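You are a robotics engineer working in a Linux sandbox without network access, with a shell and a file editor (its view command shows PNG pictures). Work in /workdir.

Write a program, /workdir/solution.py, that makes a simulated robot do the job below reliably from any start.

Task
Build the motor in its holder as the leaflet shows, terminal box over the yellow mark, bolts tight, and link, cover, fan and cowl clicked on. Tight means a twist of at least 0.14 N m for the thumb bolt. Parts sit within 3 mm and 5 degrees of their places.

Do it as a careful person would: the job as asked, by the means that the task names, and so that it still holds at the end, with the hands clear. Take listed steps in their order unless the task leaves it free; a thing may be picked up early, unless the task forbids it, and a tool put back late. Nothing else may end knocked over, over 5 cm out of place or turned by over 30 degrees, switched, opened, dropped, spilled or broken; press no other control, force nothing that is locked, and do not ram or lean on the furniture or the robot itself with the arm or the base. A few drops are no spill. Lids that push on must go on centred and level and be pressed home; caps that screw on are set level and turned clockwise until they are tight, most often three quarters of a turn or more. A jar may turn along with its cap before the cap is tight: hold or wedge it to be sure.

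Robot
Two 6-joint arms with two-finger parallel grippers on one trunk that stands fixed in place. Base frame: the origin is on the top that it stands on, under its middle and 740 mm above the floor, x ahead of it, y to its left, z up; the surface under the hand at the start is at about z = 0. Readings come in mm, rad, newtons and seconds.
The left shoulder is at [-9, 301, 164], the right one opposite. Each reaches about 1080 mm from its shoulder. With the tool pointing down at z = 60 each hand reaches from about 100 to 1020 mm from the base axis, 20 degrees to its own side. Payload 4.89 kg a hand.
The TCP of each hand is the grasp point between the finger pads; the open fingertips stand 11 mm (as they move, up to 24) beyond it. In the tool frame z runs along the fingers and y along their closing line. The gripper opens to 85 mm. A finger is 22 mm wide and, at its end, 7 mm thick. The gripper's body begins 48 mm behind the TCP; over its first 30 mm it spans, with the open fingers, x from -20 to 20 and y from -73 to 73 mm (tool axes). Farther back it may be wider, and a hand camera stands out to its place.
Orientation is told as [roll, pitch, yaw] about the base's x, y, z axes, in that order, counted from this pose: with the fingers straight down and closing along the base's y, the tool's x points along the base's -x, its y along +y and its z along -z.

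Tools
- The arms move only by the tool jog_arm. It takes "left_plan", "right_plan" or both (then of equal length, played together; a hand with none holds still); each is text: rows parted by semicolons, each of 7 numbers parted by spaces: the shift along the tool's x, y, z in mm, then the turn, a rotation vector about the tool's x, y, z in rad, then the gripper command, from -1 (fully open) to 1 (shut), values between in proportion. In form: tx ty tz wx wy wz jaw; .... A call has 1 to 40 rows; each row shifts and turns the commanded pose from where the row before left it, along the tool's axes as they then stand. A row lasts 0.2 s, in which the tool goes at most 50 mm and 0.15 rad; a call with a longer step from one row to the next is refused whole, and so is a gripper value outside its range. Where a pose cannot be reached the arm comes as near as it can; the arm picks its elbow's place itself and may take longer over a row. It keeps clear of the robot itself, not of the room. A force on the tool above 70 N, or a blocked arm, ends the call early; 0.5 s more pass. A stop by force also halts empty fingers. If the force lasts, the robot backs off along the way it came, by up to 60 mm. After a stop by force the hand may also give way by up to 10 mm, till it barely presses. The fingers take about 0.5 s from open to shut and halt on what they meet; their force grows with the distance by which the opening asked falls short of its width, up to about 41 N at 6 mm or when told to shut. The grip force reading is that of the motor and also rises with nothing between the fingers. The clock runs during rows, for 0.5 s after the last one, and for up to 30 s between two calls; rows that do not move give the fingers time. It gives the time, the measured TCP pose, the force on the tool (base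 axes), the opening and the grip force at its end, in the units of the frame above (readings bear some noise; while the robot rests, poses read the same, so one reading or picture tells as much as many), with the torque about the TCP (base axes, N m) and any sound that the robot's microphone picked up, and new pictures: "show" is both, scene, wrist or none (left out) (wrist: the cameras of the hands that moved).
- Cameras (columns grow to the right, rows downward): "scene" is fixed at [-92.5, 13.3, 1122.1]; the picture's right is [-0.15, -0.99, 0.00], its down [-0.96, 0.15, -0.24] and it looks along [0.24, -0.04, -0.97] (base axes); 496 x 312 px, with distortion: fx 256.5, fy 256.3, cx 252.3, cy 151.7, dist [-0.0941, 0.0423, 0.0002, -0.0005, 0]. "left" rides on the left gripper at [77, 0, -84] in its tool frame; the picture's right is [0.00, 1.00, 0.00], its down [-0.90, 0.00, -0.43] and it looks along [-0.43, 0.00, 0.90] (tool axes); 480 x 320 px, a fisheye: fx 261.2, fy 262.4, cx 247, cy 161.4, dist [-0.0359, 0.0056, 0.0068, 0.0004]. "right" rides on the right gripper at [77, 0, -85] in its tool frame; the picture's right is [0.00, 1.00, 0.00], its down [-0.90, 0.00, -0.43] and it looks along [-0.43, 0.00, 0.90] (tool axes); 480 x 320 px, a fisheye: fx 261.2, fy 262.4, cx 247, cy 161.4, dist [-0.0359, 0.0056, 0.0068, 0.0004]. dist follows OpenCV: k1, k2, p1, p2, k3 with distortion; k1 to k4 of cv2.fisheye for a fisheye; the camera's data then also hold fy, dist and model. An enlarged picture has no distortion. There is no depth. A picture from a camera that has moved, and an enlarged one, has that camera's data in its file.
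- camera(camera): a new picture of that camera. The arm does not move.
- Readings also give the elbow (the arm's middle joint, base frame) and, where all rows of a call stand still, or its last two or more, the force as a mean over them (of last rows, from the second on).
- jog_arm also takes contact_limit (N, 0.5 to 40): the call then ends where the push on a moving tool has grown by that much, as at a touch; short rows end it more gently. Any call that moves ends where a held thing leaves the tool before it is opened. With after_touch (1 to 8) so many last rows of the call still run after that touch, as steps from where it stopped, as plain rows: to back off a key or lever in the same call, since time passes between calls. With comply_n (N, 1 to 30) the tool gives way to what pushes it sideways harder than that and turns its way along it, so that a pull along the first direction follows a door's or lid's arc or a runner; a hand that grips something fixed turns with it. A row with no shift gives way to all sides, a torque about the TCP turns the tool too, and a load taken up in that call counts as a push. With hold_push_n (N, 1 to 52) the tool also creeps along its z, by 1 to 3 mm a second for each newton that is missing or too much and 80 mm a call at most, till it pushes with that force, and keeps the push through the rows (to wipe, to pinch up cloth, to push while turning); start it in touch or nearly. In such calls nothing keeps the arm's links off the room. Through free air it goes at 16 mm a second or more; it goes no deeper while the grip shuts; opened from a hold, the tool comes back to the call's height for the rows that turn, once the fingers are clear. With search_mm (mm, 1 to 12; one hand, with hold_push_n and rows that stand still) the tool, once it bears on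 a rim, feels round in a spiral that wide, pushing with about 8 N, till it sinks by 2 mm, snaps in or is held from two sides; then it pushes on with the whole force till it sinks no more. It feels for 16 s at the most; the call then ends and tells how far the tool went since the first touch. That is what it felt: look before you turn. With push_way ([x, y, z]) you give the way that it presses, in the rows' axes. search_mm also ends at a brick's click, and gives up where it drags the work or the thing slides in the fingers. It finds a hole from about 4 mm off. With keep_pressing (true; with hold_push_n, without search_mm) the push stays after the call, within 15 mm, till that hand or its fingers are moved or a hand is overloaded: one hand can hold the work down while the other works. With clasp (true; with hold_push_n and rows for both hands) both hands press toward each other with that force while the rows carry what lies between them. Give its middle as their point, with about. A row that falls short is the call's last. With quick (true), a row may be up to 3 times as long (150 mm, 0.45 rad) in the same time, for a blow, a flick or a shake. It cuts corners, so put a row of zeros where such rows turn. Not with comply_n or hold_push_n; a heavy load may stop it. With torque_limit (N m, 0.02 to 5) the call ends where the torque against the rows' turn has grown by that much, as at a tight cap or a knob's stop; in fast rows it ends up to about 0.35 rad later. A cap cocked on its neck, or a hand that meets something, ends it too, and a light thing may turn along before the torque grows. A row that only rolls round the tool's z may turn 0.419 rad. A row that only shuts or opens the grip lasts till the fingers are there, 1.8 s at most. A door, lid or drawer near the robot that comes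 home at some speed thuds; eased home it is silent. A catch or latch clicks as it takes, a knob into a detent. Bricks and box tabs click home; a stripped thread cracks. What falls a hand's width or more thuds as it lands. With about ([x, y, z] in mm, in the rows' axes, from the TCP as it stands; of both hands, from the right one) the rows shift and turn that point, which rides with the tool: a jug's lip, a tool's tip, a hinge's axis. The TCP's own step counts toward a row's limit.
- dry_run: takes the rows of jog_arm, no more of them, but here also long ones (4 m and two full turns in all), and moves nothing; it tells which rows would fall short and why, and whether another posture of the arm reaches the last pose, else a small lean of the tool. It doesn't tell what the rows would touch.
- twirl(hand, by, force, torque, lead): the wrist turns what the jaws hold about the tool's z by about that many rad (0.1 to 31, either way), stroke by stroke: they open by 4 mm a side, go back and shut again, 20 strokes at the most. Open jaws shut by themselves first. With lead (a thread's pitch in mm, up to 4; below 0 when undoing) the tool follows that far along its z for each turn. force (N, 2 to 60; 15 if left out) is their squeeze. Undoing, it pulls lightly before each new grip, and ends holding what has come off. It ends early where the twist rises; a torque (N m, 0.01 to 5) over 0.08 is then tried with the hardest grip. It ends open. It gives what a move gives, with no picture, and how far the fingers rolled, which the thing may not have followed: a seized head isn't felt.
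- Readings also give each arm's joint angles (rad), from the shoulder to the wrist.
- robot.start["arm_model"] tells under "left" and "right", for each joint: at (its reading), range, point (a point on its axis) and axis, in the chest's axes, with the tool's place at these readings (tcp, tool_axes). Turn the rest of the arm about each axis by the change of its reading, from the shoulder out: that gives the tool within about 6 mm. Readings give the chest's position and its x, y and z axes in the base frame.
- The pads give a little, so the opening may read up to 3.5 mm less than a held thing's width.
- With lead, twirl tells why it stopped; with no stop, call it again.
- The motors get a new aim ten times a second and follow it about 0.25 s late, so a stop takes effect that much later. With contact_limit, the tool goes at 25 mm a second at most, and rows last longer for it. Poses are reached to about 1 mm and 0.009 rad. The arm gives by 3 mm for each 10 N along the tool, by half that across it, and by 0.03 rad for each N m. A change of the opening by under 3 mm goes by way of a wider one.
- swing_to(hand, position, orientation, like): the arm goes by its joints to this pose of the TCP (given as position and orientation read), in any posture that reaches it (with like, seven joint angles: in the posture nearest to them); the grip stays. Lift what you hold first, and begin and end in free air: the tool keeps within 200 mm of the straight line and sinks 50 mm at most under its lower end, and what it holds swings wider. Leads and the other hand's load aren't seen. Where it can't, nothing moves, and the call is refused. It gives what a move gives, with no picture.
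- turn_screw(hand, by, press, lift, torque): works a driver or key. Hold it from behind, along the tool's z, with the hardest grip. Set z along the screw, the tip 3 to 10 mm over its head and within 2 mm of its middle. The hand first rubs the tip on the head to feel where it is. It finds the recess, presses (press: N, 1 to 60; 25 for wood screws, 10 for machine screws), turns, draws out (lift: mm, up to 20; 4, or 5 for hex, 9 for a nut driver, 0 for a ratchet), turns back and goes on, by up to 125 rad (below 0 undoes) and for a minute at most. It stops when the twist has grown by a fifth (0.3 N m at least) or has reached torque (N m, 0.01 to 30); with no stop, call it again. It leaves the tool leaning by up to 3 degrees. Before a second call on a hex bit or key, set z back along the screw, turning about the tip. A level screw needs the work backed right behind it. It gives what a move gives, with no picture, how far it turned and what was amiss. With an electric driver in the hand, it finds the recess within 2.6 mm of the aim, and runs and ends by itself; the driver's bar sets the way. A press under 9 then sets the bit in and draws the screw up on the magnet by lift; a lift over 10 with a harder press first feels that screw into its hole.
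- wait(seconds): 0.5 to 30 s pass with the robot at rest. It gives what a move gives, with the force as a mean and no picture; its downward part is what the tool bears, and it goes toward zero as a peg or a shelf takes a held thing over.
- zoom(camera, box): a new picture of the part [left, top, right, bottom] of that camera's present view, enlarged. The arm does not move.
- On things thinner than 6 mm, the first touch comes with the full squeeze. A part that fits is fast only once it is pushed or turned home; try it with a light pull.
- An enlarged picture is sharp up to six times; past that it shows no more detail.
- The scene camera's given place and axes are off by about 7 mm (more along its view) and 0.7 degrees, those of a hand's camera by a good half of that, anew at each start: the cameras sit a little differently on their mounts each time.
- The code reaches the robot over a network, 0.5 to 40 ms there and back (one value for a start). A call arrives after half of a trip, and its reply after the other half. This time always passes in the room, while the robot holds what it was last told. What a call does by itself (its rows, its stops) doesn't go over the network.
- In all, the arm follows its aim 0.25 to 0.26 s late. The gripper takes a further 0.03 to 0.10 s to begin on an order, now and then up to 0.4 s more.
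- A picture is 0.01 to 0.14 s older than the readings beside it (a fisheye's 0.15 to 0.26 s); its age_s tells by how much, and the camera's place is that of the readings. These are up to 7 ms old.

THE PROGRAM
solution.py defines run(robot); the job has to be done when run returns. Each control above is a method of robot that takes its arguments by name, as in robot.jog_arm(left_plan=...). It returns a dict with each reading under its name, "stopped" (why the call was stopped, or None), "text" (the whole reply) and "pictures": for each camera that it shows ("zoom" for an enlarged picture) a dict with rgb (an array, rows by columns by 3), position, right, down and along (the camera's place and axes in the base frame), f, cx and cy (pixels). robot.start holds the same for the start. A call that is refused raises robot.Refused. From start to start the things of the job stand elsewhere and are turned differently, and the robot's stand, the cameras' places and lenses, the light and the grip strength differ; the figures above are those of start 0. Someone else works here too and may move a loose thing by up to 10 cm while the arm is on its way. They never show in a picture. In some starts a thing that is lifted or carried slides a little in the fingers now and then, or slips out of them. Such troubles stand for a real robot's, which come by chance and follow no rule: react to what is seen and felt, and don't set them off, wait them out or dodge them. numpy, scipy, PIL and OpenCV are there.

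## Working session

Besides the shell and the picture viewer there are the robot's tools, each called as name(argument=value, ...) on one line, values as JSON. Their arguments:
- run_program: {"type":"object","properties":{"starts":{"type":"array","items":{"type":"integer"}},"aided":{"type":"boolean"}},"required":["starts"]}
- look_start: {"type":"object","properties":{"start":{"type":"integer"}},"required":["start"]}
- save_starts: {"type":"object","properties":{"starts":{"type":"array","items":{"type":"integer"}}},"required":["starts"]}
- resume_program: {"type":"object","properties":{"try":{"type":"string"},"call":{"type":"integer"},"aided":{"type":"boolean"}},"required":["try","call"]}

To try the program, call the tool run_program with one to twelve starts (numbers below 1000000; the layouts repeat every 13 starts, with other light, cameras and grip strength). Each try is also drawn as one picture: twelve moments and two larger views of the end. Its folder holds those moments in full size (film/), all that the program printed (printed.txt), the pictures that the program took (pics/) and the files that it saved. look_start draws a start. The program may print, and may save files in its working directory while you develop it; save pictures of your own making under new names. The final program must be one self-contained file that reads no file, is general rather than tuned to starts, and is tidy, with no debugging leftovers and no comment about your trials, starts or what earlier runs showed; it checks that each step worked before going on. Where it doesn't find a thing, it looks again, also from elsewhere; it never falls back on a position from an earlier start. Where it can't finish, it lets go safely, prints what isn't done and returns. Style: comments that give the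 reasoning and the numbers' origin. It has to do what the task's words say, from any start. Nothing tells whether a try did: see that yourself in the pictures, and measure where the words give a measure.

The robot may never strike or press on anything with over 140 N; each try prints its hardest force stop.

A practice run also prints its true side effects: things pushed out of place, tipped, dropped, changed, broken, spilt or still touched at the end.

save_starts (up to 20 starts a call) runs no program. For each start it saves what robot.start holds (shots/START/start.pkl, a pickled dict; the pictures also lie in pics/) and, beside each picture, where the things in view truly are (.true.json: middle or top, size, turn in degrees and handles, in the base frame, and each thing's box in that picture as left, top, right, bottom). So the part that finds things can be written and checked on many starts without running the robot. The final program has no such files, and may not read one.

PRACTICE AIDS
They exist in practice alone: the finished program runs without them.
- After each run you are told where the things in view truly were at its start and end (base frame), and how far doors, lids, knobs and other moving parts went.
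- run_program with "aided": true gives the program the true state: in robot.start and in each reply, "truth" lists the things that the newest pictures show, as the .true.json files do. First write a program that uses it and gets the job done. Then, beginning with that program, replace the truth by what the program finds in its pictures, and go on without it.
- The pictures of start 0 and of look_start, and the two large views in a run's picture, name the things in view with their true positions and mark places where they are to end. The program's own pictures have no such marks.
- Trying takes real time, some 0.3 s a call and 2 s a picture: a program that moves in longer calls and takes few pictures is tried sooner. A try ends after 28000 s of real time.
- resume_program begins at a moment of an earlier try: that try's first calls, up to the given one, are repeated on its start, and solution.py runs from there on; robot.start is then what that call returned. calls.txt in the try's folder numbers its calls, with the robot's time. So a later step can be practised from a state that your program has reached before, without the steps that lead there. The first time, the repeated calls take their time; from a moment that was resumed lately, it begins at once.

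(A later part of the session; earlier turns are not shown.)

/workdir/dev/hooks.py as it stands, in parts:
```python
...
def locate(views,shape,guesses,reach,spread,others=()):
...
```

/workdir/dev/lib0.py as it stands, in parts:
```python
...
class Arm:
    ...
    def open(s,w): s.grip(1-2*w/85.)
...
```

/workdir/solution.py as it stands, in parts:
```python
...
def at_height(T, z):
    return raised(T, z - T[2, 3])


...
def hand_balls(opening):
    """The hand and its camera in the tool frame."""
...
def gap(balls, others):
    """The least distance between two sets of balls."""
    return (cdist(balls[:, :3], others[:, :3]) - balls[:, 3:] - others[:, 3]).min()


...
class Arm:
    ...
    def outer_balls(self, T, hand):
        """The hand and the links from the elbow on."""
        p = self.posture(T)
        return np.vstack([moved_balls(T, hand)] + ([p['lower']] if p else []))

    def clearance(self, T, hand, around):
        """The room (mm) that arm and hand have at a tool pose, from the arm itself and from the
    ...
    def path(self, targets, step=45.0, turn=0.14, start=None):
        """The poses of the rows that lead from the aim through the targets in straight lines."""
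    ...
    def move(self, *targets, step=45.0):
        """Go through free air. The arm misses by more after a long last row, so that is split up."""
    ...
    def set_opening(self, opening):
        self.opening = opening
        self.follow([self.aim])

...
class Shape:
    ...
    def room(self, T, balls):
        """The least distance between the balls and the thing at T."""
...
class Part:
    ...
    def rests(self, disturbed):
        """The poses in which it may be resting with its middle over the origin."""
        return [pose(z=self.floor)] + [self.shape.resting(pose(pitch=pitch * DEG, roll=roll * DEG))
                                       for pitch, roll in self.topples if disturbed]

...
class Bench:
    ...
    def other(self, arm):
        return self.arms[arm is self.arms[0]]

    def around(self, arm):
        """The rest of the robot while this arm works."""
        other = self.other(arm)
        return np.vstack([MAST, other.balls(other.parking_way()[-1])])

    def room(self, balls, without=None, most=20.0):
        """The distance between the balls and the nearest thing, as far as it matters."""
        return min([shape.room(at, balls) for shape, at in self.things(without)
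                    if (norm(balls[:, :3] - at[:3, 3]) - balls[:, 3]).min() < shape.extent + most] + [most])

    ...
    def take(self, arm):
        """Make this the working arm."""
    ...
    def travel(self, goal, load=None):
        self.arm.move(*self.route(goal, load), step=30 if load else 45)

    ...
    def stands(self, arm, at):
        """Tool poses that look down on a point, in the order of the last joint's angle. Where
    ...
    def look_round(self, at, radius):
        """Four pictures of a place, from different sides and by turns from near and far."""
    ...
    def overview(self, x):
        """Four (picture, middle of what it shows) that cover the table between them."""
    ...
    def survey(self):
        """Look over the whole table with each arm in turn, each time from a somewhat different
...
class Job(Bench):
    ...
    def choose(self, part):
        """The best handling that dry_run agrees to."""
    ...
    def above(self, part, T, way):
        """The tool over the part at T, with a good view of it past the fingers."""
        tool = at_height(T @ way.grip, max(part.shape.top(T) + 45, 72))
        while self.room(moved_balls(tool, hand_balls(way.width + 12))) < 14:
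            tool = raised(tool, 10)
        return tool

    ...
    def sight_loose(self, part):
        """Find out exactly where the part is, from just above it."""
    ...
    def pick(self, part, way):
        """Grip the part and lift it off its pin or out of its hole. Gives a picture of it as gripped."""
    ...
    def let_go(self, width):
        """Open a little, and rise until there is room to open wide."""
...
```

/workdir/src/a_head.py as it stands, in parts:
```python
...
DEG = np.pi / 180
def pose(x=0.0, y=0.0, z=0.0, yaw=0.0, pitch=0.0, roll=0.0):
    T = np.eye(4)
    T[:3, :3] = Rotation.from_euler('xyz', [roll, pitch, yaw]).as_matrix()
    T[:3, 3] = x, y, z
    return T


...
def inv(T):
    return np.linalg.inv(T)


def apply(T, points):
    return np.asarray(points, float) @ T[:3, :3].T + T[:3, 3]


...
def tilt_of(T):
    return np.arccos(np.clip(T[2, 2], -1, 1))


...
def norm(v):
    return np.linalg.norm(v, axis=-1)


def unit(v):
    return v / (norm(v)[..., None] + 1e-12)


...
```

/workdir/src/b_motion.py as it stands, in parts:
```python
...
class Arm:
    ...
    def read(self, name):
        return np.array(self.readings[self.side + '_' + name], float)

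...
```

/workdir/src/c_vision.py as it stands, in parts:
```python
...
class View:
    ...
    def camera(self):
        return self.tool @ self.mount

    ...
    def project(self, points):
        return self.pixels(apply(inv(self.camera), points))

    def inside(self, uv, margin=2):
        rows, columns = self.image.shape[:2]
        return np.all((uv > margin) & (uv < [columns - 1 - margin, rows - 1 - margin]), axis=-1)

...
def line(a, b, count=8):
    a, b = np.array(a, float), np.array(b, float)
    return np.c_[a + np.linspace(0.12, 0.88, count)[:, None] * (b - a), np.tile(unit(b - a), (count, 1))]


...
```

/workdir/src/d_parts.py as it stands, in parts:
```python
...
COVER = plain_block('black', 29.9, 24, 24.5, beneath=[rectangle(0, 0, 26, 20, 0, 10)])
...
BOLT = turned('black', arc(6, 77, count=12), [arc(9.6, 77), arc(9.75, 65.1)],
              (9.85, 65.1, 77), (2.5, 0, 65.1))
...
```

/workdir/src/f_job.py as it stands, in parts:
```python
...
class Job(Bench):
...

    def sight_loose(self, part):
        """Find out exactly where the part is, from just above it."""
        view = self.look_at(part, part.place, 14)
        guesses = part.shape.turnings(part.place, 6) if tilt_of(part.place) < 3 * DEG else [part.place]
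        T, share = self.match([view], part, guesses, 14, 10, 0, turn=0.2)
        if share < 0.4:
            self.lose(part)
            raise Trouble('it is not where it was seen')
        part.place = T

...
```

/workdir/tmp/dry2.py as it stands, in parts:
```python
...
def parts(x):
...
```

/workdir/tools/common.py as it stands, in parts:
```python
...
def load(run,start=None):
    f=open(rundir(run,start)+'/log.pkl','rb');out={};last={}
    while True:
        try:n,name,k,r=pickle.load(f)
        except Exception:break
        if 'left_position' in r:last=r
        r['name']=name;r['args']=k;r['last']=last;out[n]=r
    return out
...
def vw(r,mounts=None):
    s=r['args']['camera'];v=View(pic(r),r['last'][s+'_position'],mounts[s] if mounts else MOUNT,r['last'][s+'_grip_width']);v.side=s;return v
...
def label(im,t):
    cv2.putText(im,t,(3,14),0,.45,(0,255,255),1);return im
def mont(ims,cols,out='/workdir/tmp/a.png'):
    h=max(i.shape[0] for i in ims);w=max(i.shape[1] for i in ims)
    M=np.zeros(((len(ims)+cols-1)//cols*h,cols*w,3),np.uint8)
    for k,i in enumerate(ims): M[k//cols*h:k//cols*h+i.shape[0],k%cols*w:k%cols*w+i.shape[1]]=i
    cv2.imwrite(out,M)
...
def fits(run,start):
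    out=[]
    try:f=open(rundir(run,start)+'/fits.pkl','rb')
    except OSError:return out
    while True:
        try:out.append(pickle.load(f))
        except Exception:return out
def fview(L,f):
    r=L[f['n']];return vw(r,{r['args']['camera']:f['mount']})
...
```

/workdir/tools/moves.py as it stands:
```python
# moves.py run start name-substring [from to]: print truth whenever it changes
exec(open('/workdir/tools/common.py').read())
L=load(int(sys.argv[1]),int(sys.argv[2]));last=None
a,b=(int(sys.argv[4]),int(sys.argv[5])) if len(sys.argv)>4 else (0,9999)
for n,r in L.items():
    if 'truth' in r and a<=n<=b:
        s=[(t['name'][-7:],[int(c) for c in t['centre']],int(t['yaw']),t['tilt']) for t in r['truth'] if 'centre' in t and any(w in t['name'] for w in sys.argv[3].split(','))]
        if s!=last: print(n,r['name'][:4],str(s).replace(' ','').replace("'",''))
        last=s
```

View /workdir/tmp/a.png

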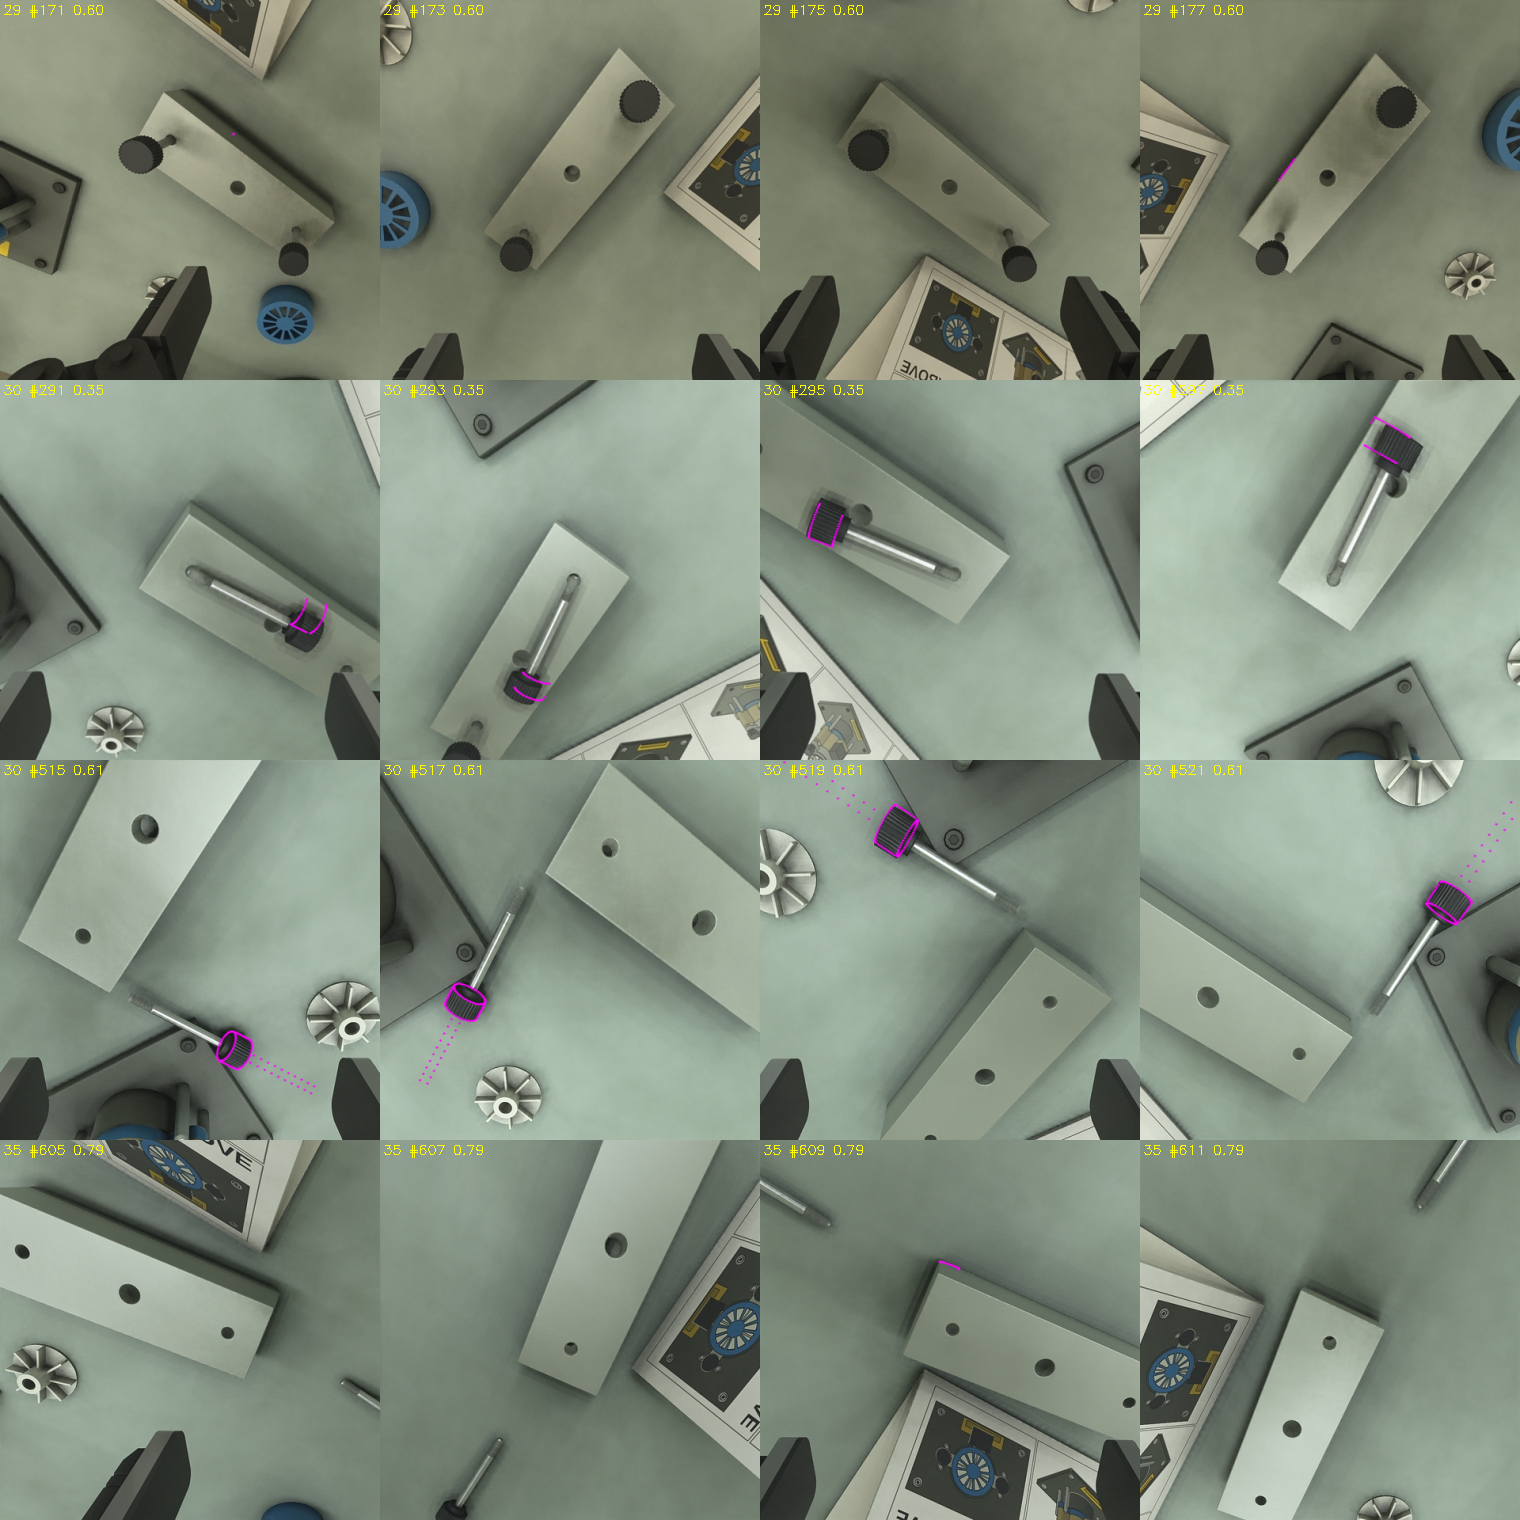

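```bash
cd /workdir && export OMP_NUM_THREADS=1 OPENBLAS_NUM_THREADS=1 && cat > tmp/cv.py <<'E'
exec(open('/workdir/tools/common.py').read())
L=load(27,35);G=collections.OrderedDict();ims=[]
for f in fits(27,35):
    if f['why']=='inspect' and 'cover' in f['part']: G.setdefault(tuple(f['ns']),[]).append(f)
for ns,fs in list(G.items())[1:4]:
    f=max(fs,key=lambda f:f['share']);print(ns,[(round(float(g['share']),2),g['T'][:3,2].round(1).tolist()) for g in fs])
    for n in ns:
        v=vw(L[n],{L[n]['args']['camera']:f['mount']});c=v.project(apply(f['T'],COVER.middle));r=norm(v.project(apply(f['T'],COVER.middle)+v.camera[:3,0]*30)-c)
        im=(255*(v.picture['rgb'][...,::-1]/255.)**0.6*1.3).clip(0,255).astype(np.uint8)
        M=np.float32([[190/r,0,190-c[0]*190/r],[0,190/r,190-c[1]*190/r]]);ims.append(label(cv2.warpAffine(im,M,(380,380),flags=cv2.INTER_CUBIC),'#%d r%d'%(n,r)))
mont(ims,4)
E
python tmp/cv.py; grep -n -A28 'CHOOSE cover left 270  lean 45' runs/027_start35/out.txt | cut -c1-260 | tail -16; python tools/moves.py 27 35 cover | tail -12
```

```text
(175, 177, 179, 181) [(0.01, [-0.0, 0.0, 1.0]), (0.95, [-0.9, 0.3, 0.0]), (0.05, [-0.0, 1.0, 0.0]), (0.09, [0.0, 0.0, 1.0]), (0.11, [0.0, -0.0, 1.0]), (0.04, [0.1, -1.0, 0.0]), (0.22, [-0.7, -0.8, -0.0])]
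(250, 252, 254, 256) [(0.81, [0.0, -0.0, 1.0]), (0.81, [0.0, -0.0, 1.0]), (0.74, [-0.0, 1.0, -0.0]), (0.81, [0.0, -0.0, 1.0]), (0.74, [-0.0, 1.0, -0.0]), (0.57, [-0.0, -0.0, -1.0]), (0.57, [-0.0, -0.0, -1.0])]
(308, 310, 312, 314) [(0.63, [-0.0, 0.0, 1.0]), (0.63, [-0.0, 0.0, 1.0]), (0.73, [0.0, -1.0, 0.0]), (0.57, [-0.0, -1.0, -0.0]), (0.73, [0.0, -1.0, 0.0]), (0.63, [-0.0, 0.0, 1.0]), (0.47, [0.0, -0.0, -1.0])]
500-  FIT #380 sight_slid COVER share 0.00 mid [102.7 -27.4 119.9] tilt 0.3 yaw -91 d [ 0.1  1.9 12.2] cpu 0.1
501-  FIT #377 sight_slid COVER share 0.78 mid [208.8 120.5  11.9] tilt 89.2 yaw -1 d [-0.2  0.9  0.4] cpu 0.0
502-  FIT #380 sight_slid COVER share 0.00 mid [105.9 -25.2 115.6] tilt 9.9 yaw -90 d [0.3 4.3 7.8] cpu 0.3
503-   #381 777s jog_a l [123.8, -32.0, 120.2] [0.003, -0.782, 3.131] F [-0.2, 0.3, 0.9] T [0.01, 0.01, -0.02] w 29.9 44.6  
504-   #382 778s jog_a l [124.7, -32.1, 119.5] [0.002, -0.793, 3.133] F [-0.1, 0.1, 2.6] T [0.0, 0.03, 0.03] w 29.9 44.9  
505-   #383 780s jog_a l [124.7, -32.2, 118.7] [0.002, -0.791, 3.133] F [0.3, -0.5, 0.8] T [-0.02, 0.03, 0.04] w 29.9 43.9 {'contact_limit': 6} heard: snap | stopped in row 3 (left hand): the force on the tool changed by as much as was asked; the commanded pos
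506-   #384 781s jog_a l [124.7, -32.5, 118.0] [0.0, -0.801, 3.134] F [-2.9, 2.3, 20.3] T [0.08, 0.32, -0.02] w 29.9 45.2  
507-   #385 782s jog_a l [124.4, -32.5, 118.5] [0.004, -0.79, 3.133] F [0.0, -0.6, 3.6] T [0.0, -0.02, 0.02] w 29.9 44.8  
508-   #386 783s jog_a l [124.5, -32.6, 118.5] [0.002, -0.79, 3.133] F [-0.06, 0.35, 0.27] T [-0.02, -0.01, 0.01] w 40.0 0.0  
509-   #387 784s jog_a l [124.8, -31.5, 147.1] [0.002, -0.789, 3.133] F [0.1, 1.1, 0.1] T [0.01, -0.04, 0.0] w 40.0 0.1  
510-   #388 786s jog_a l [124.8, -31.5, 147.5] [0.002, -0.79, 3.133] F [0.11, 0.08, -0.01] T [0.01, 0.02, -0.02] w 85.3 0.0  
511-   #389 zoom {'camera': 'left', 'box': [180, 65, 292, 177]}
512-  FIT #389 sight_fitted COVER share 0.34 mid [109.9 -28.7  78.2] tilt 0.2 yaw -9 d [ 2.8  1.  -0. ] cpu 0.3
513-cover: fitted
514-   #390 dry_run every row is in reach
515-   #391 dry_run every row is in reach
531 jog_ [(lcover,[107,-33,100],89,173)]
532 jog_ [(lcover,[107,-33,100],89,174)]
533 jog_ [(lcover,[106,-33,102],102,159)]
534 jog_ [(lcover,[105,-34,100],105,180)]
542 jog_ [(lcover,[104,-34,100],105,176)]
543 jog_ [(lcover,[105,-34,100],105,179)]
544 jog_ [(lcover,[98,-33,99],108,175)]
545 jog_ [(lcover,[101,-33,100],106,180)]
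550 jog_ [(lcover,[101,-33,100],107,180)]
551 jog_ [(lcover,[101,-32,100],107,178)]
552 jog_ [(lcover,[101,-33,100],107,180)]
553 jog_ [(lcover,[56,-50,15],73,90)]
```

View /workdir/tmp/a.png

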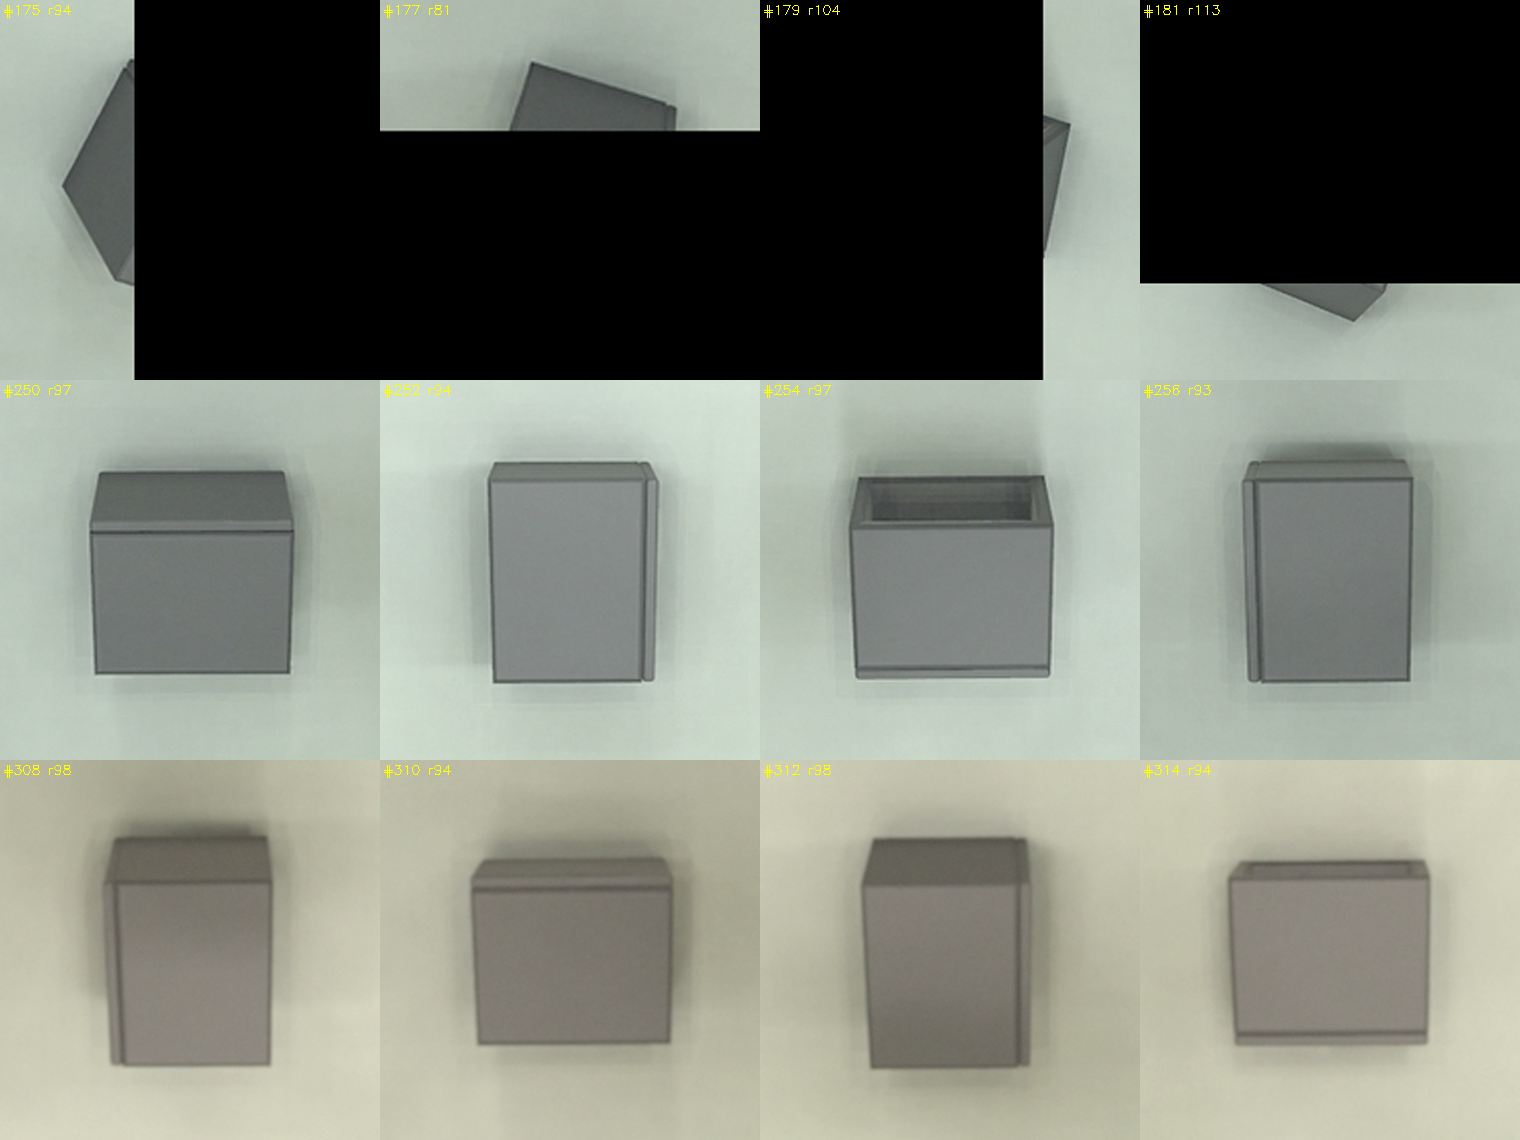

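```bash
cd /workdir && export OMP_NUM_THREADS=1 OPENBLAS_NUM_THREADS=1 && cat > tmp/cv.py <<'E'
exec(open('/workdir/tools/common.py').read())
ims=[]
def side(v,T,z0,z1,r,sc=7):
    # redraw the plane through the axis that faces the camera
    eye=apply(inv(T),v.camera[:3,3]);u=unit(np.array([-eye[1],eye[0],0]))
    zz,rr=np.meshgrid(np.arange(z0,z1,1/sc),np.arange(-r,r,1/sc))
    P=apply(T,rr[...,None]*u+zz[...,None]*[0,0,1]);im=cv2.remap((255*(v.picture['rgb'][...,::-1]/255.)**0.7*1.2).clip(0,255).astype(np.uint8),np.float32(v.project(P)),None,cv2.INTER_CUBIC)
    for z in range(0,z1,10): cv2.line(im,(int((z-z0)*sc),0),(int((z-z0)*sc),12),(0,0,255),1);cv2.putText(im,str(z),(int((z-z0)*sc)-8,26),0,.4,(0,0,255),1)
    return im
L=load(27,30)
f=max([f for f in fits(27,30) if f['n']==515],key=lambda f:f['share'])
vs=[vw(L[n],{L[n]['args']['camera']:f['mount']}) for n in f['ns']]
T=f['T']@pose(z=142.1,pitch=np.pi)
T,sh=locate(vs,BOLT,[T],3,[3,3,3,.1,.1,.1]);print(sh,apply(T,BOLT.middle),tilt_of(T)/DEG)
ims+=[side(v,T,-5,100,18) for v in vs[::2]]
L=load(27,35)
for f in fits(27,35):
    if f['shape']=='ROTOR' and f['why']=='sight_loose': R=f['T'];ims.append(side(fview(L,f),R,5,112,22))
f=[f for f in fits(27,35) if f['shape']=='ROTOR' and f['why']=='sight_slid'][1];ims.append(side(fview(L,f),f['T'],5,112,22))
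c=[]
for n,r in L.items():
    if r['name']=='zoom' and n<390:
        v=vw(r,{s:[f['mount'] for f in fits(27,35) if L[f['n']]['args']['camera']==s][-1] for s in('left','right')})
        if v.inside(v.project(apply(R,[[0,0,30],[0,0,100]]))).all(): e=unit(v.camera[:3,3]-apply(R,[0,0,50]));c.append((e[2],n,v))
c.sort(key=lambda x:x[0]);print([(round(a,2),n) for a,n,v in c])
ims+=[side(v,R,5,112,22) for a,n,v in c[:2]]
mont(ims,2)
E
python tmp/cv.py
```

```text
0.7250860174381296 [249.01 -96.8   12.22] 94.43545448565752
[(np.float64(0.95), 7), (np.float64(0.95), 27)]
```

View /workdir/tmp/a.png

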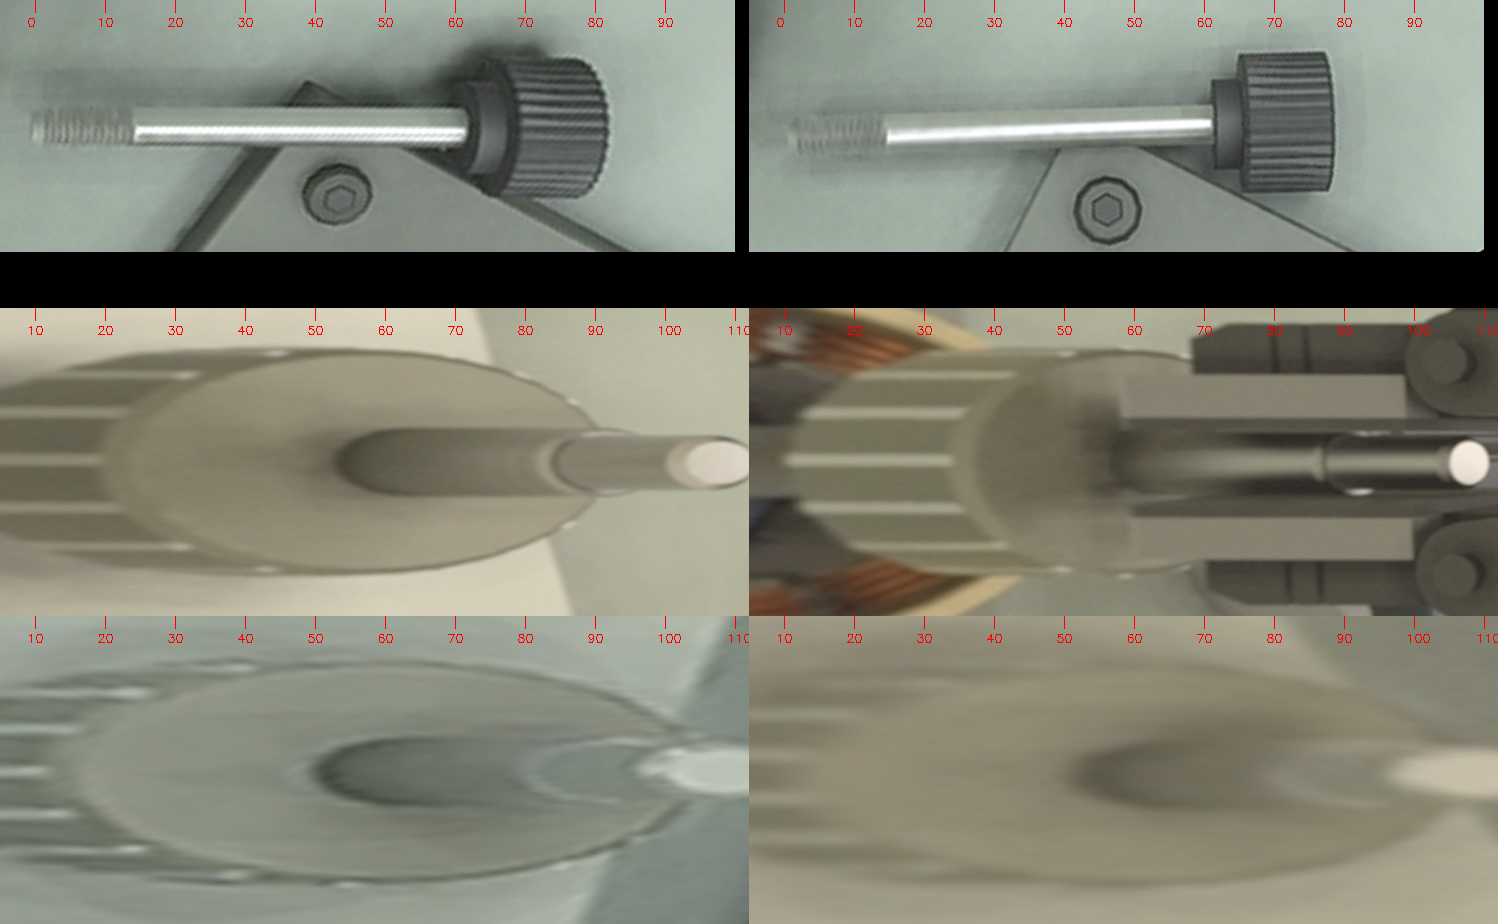

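```bash
cd /workdir && cat > dev/scatter.py <<'E'

# dev experiment: let each part fall on the table, tilted, and take pictures of how it lies
def build(self):
    rng=np.random.default_rng(int(abs(self.robot.start['pictures']['scene']['position'][0])*10));R=self.robot;data=[]
    self.survey()
    names={'drive shield':'drive shield','first bearing':'ball bearing','stator':'small stator','link':'delta link','cover':'terminal cover','rotor':'rotor','sleeve':'spacer sleeve','rear shield':'rear shield','first bolt':'thumb bolt','second bolt':'thumb bolt','fan':'fan','cowl':'fan cowl'}
    nm=lambda s:[k for k,v in globals().items() if v is s][0]
    def save(**k):
        data.append(dict(k,mounts={a.side:a.mount for a in self.arms},holder=self.holder,leaflet=self.leaflet,racks={nm(s):T for s,T in self.racks.items()},places=[p.place for p in self.parts]));_pickle.dump(data,open('scatter.pkl','wb'))
    for k in [5,9,4,3,11,12,6,8,2,10]:
        part=self.parts[k]
        try:
            way=self.choose(part);self.travel(self.above(part,part.place,way));self.sight_loose(part);self.pick(part,way)
        except Trouble as e:
            print('skip',part.name,e);self.let_go(way.width);continue
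        robot=np.vstack([self.around(a) for a in self.arms]);arm=self.arm
        def score(p):
            b=np.array([[*p,10,0]]);return min(self.room(b,part,90),gap(b,robot)-60)
        spot=max([rng.uniform([60,-270],[330,270]) for _ in range(40)],key=score)
        try:
            T=at_height(pose(*(spot-arm.aim[:2,3]))@arm.aim,120);self.travel(T,(part,self.held))
            for _ in range(30):
                G=T@pose(pitch=rng.choice([-1,1])*rng.uniform(.5,1.2),roll=rng.uniform(-.4,.4))
                P=arm.path([G])
                if all(arm.clearance(Q,hand_balls(70),self.around(arm))>25 and self.room(arm.outer_balls(Q,hand_balls(70)),part)>15 and (lambda b:(b[:,2]-b[:,3]).min()>15)(arm.outer_balls(Q,hand_balls(70))) for Q in P): arm.move(G);break
            arm.set_opening(way.width+20);arm.move(T)
        except Trouble as e: print('trouble',part.name,e)
        arm.set_opening(85);part.place=None
        R.wait(seconds=3)
        tr=[t for t in R.truth if t['name']==names[part.name] and not any(p.place is not None and p.shape is part.shape and norm(apply(p.place,p.shape.middle)[:2]-t['centre'][:2])<8 for p in self.parts)]
        at=np.array(tr[0]['centre'],float) if tr else np.r_[spot,10]
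        print('fell',part.name,spot.round(),tr and (tr[0]['centre'],tr[0]['tilt']))
        if tr: part.place=pose(*at[:2])@part.rests(True)[-1 if tr[0]['tilt']>45 else 0]
        lead=np.r_[at[:2]+rng.uniform(-20,20,2),part.shape.middle[2]]
        try:
            self.take(max(self.arms,key=lambda arm:len(self.stands(arm,lead))*(1.6 if arm is self.arm else 1)))
            vs=self.look_round(lead,max(part.shape.radius,part.shape.height/2)+50)
            save(kind='inspect',part=k,ns=[v.n for v in vs],lead=lead,truth=tr and tr[0])
        except Trouble as e: print('trouble',part.name,e)
    shots=[]
    for arm in self.arm,self.other(self.arm):
        self.take(arm);shots+=self.overview(230)
    save(kind='survey',ns=[(v.n,m) for v,m in shots],truth=R.truth)
Job.build=build
E
cat src/*.py dev/hooks.py dev/scatter.py dev/dbg.py > solution.py && python -c "import solution" && python - <<'E'
exec(open('/workdir/tools/common.py').read())
L=load(27,29);print([t for t in L[177]['truth'] if t['name']=='rotor'])
E
```

```text
[{'name': 'rotor', 'centre': [96.0, 110.0, 16.0], 'size': [32.0, 32.0, 108.0], 'yaw': -142.0, 'tilt': 90, 'foot_top_z': [-5.0, 37.0]}]
```

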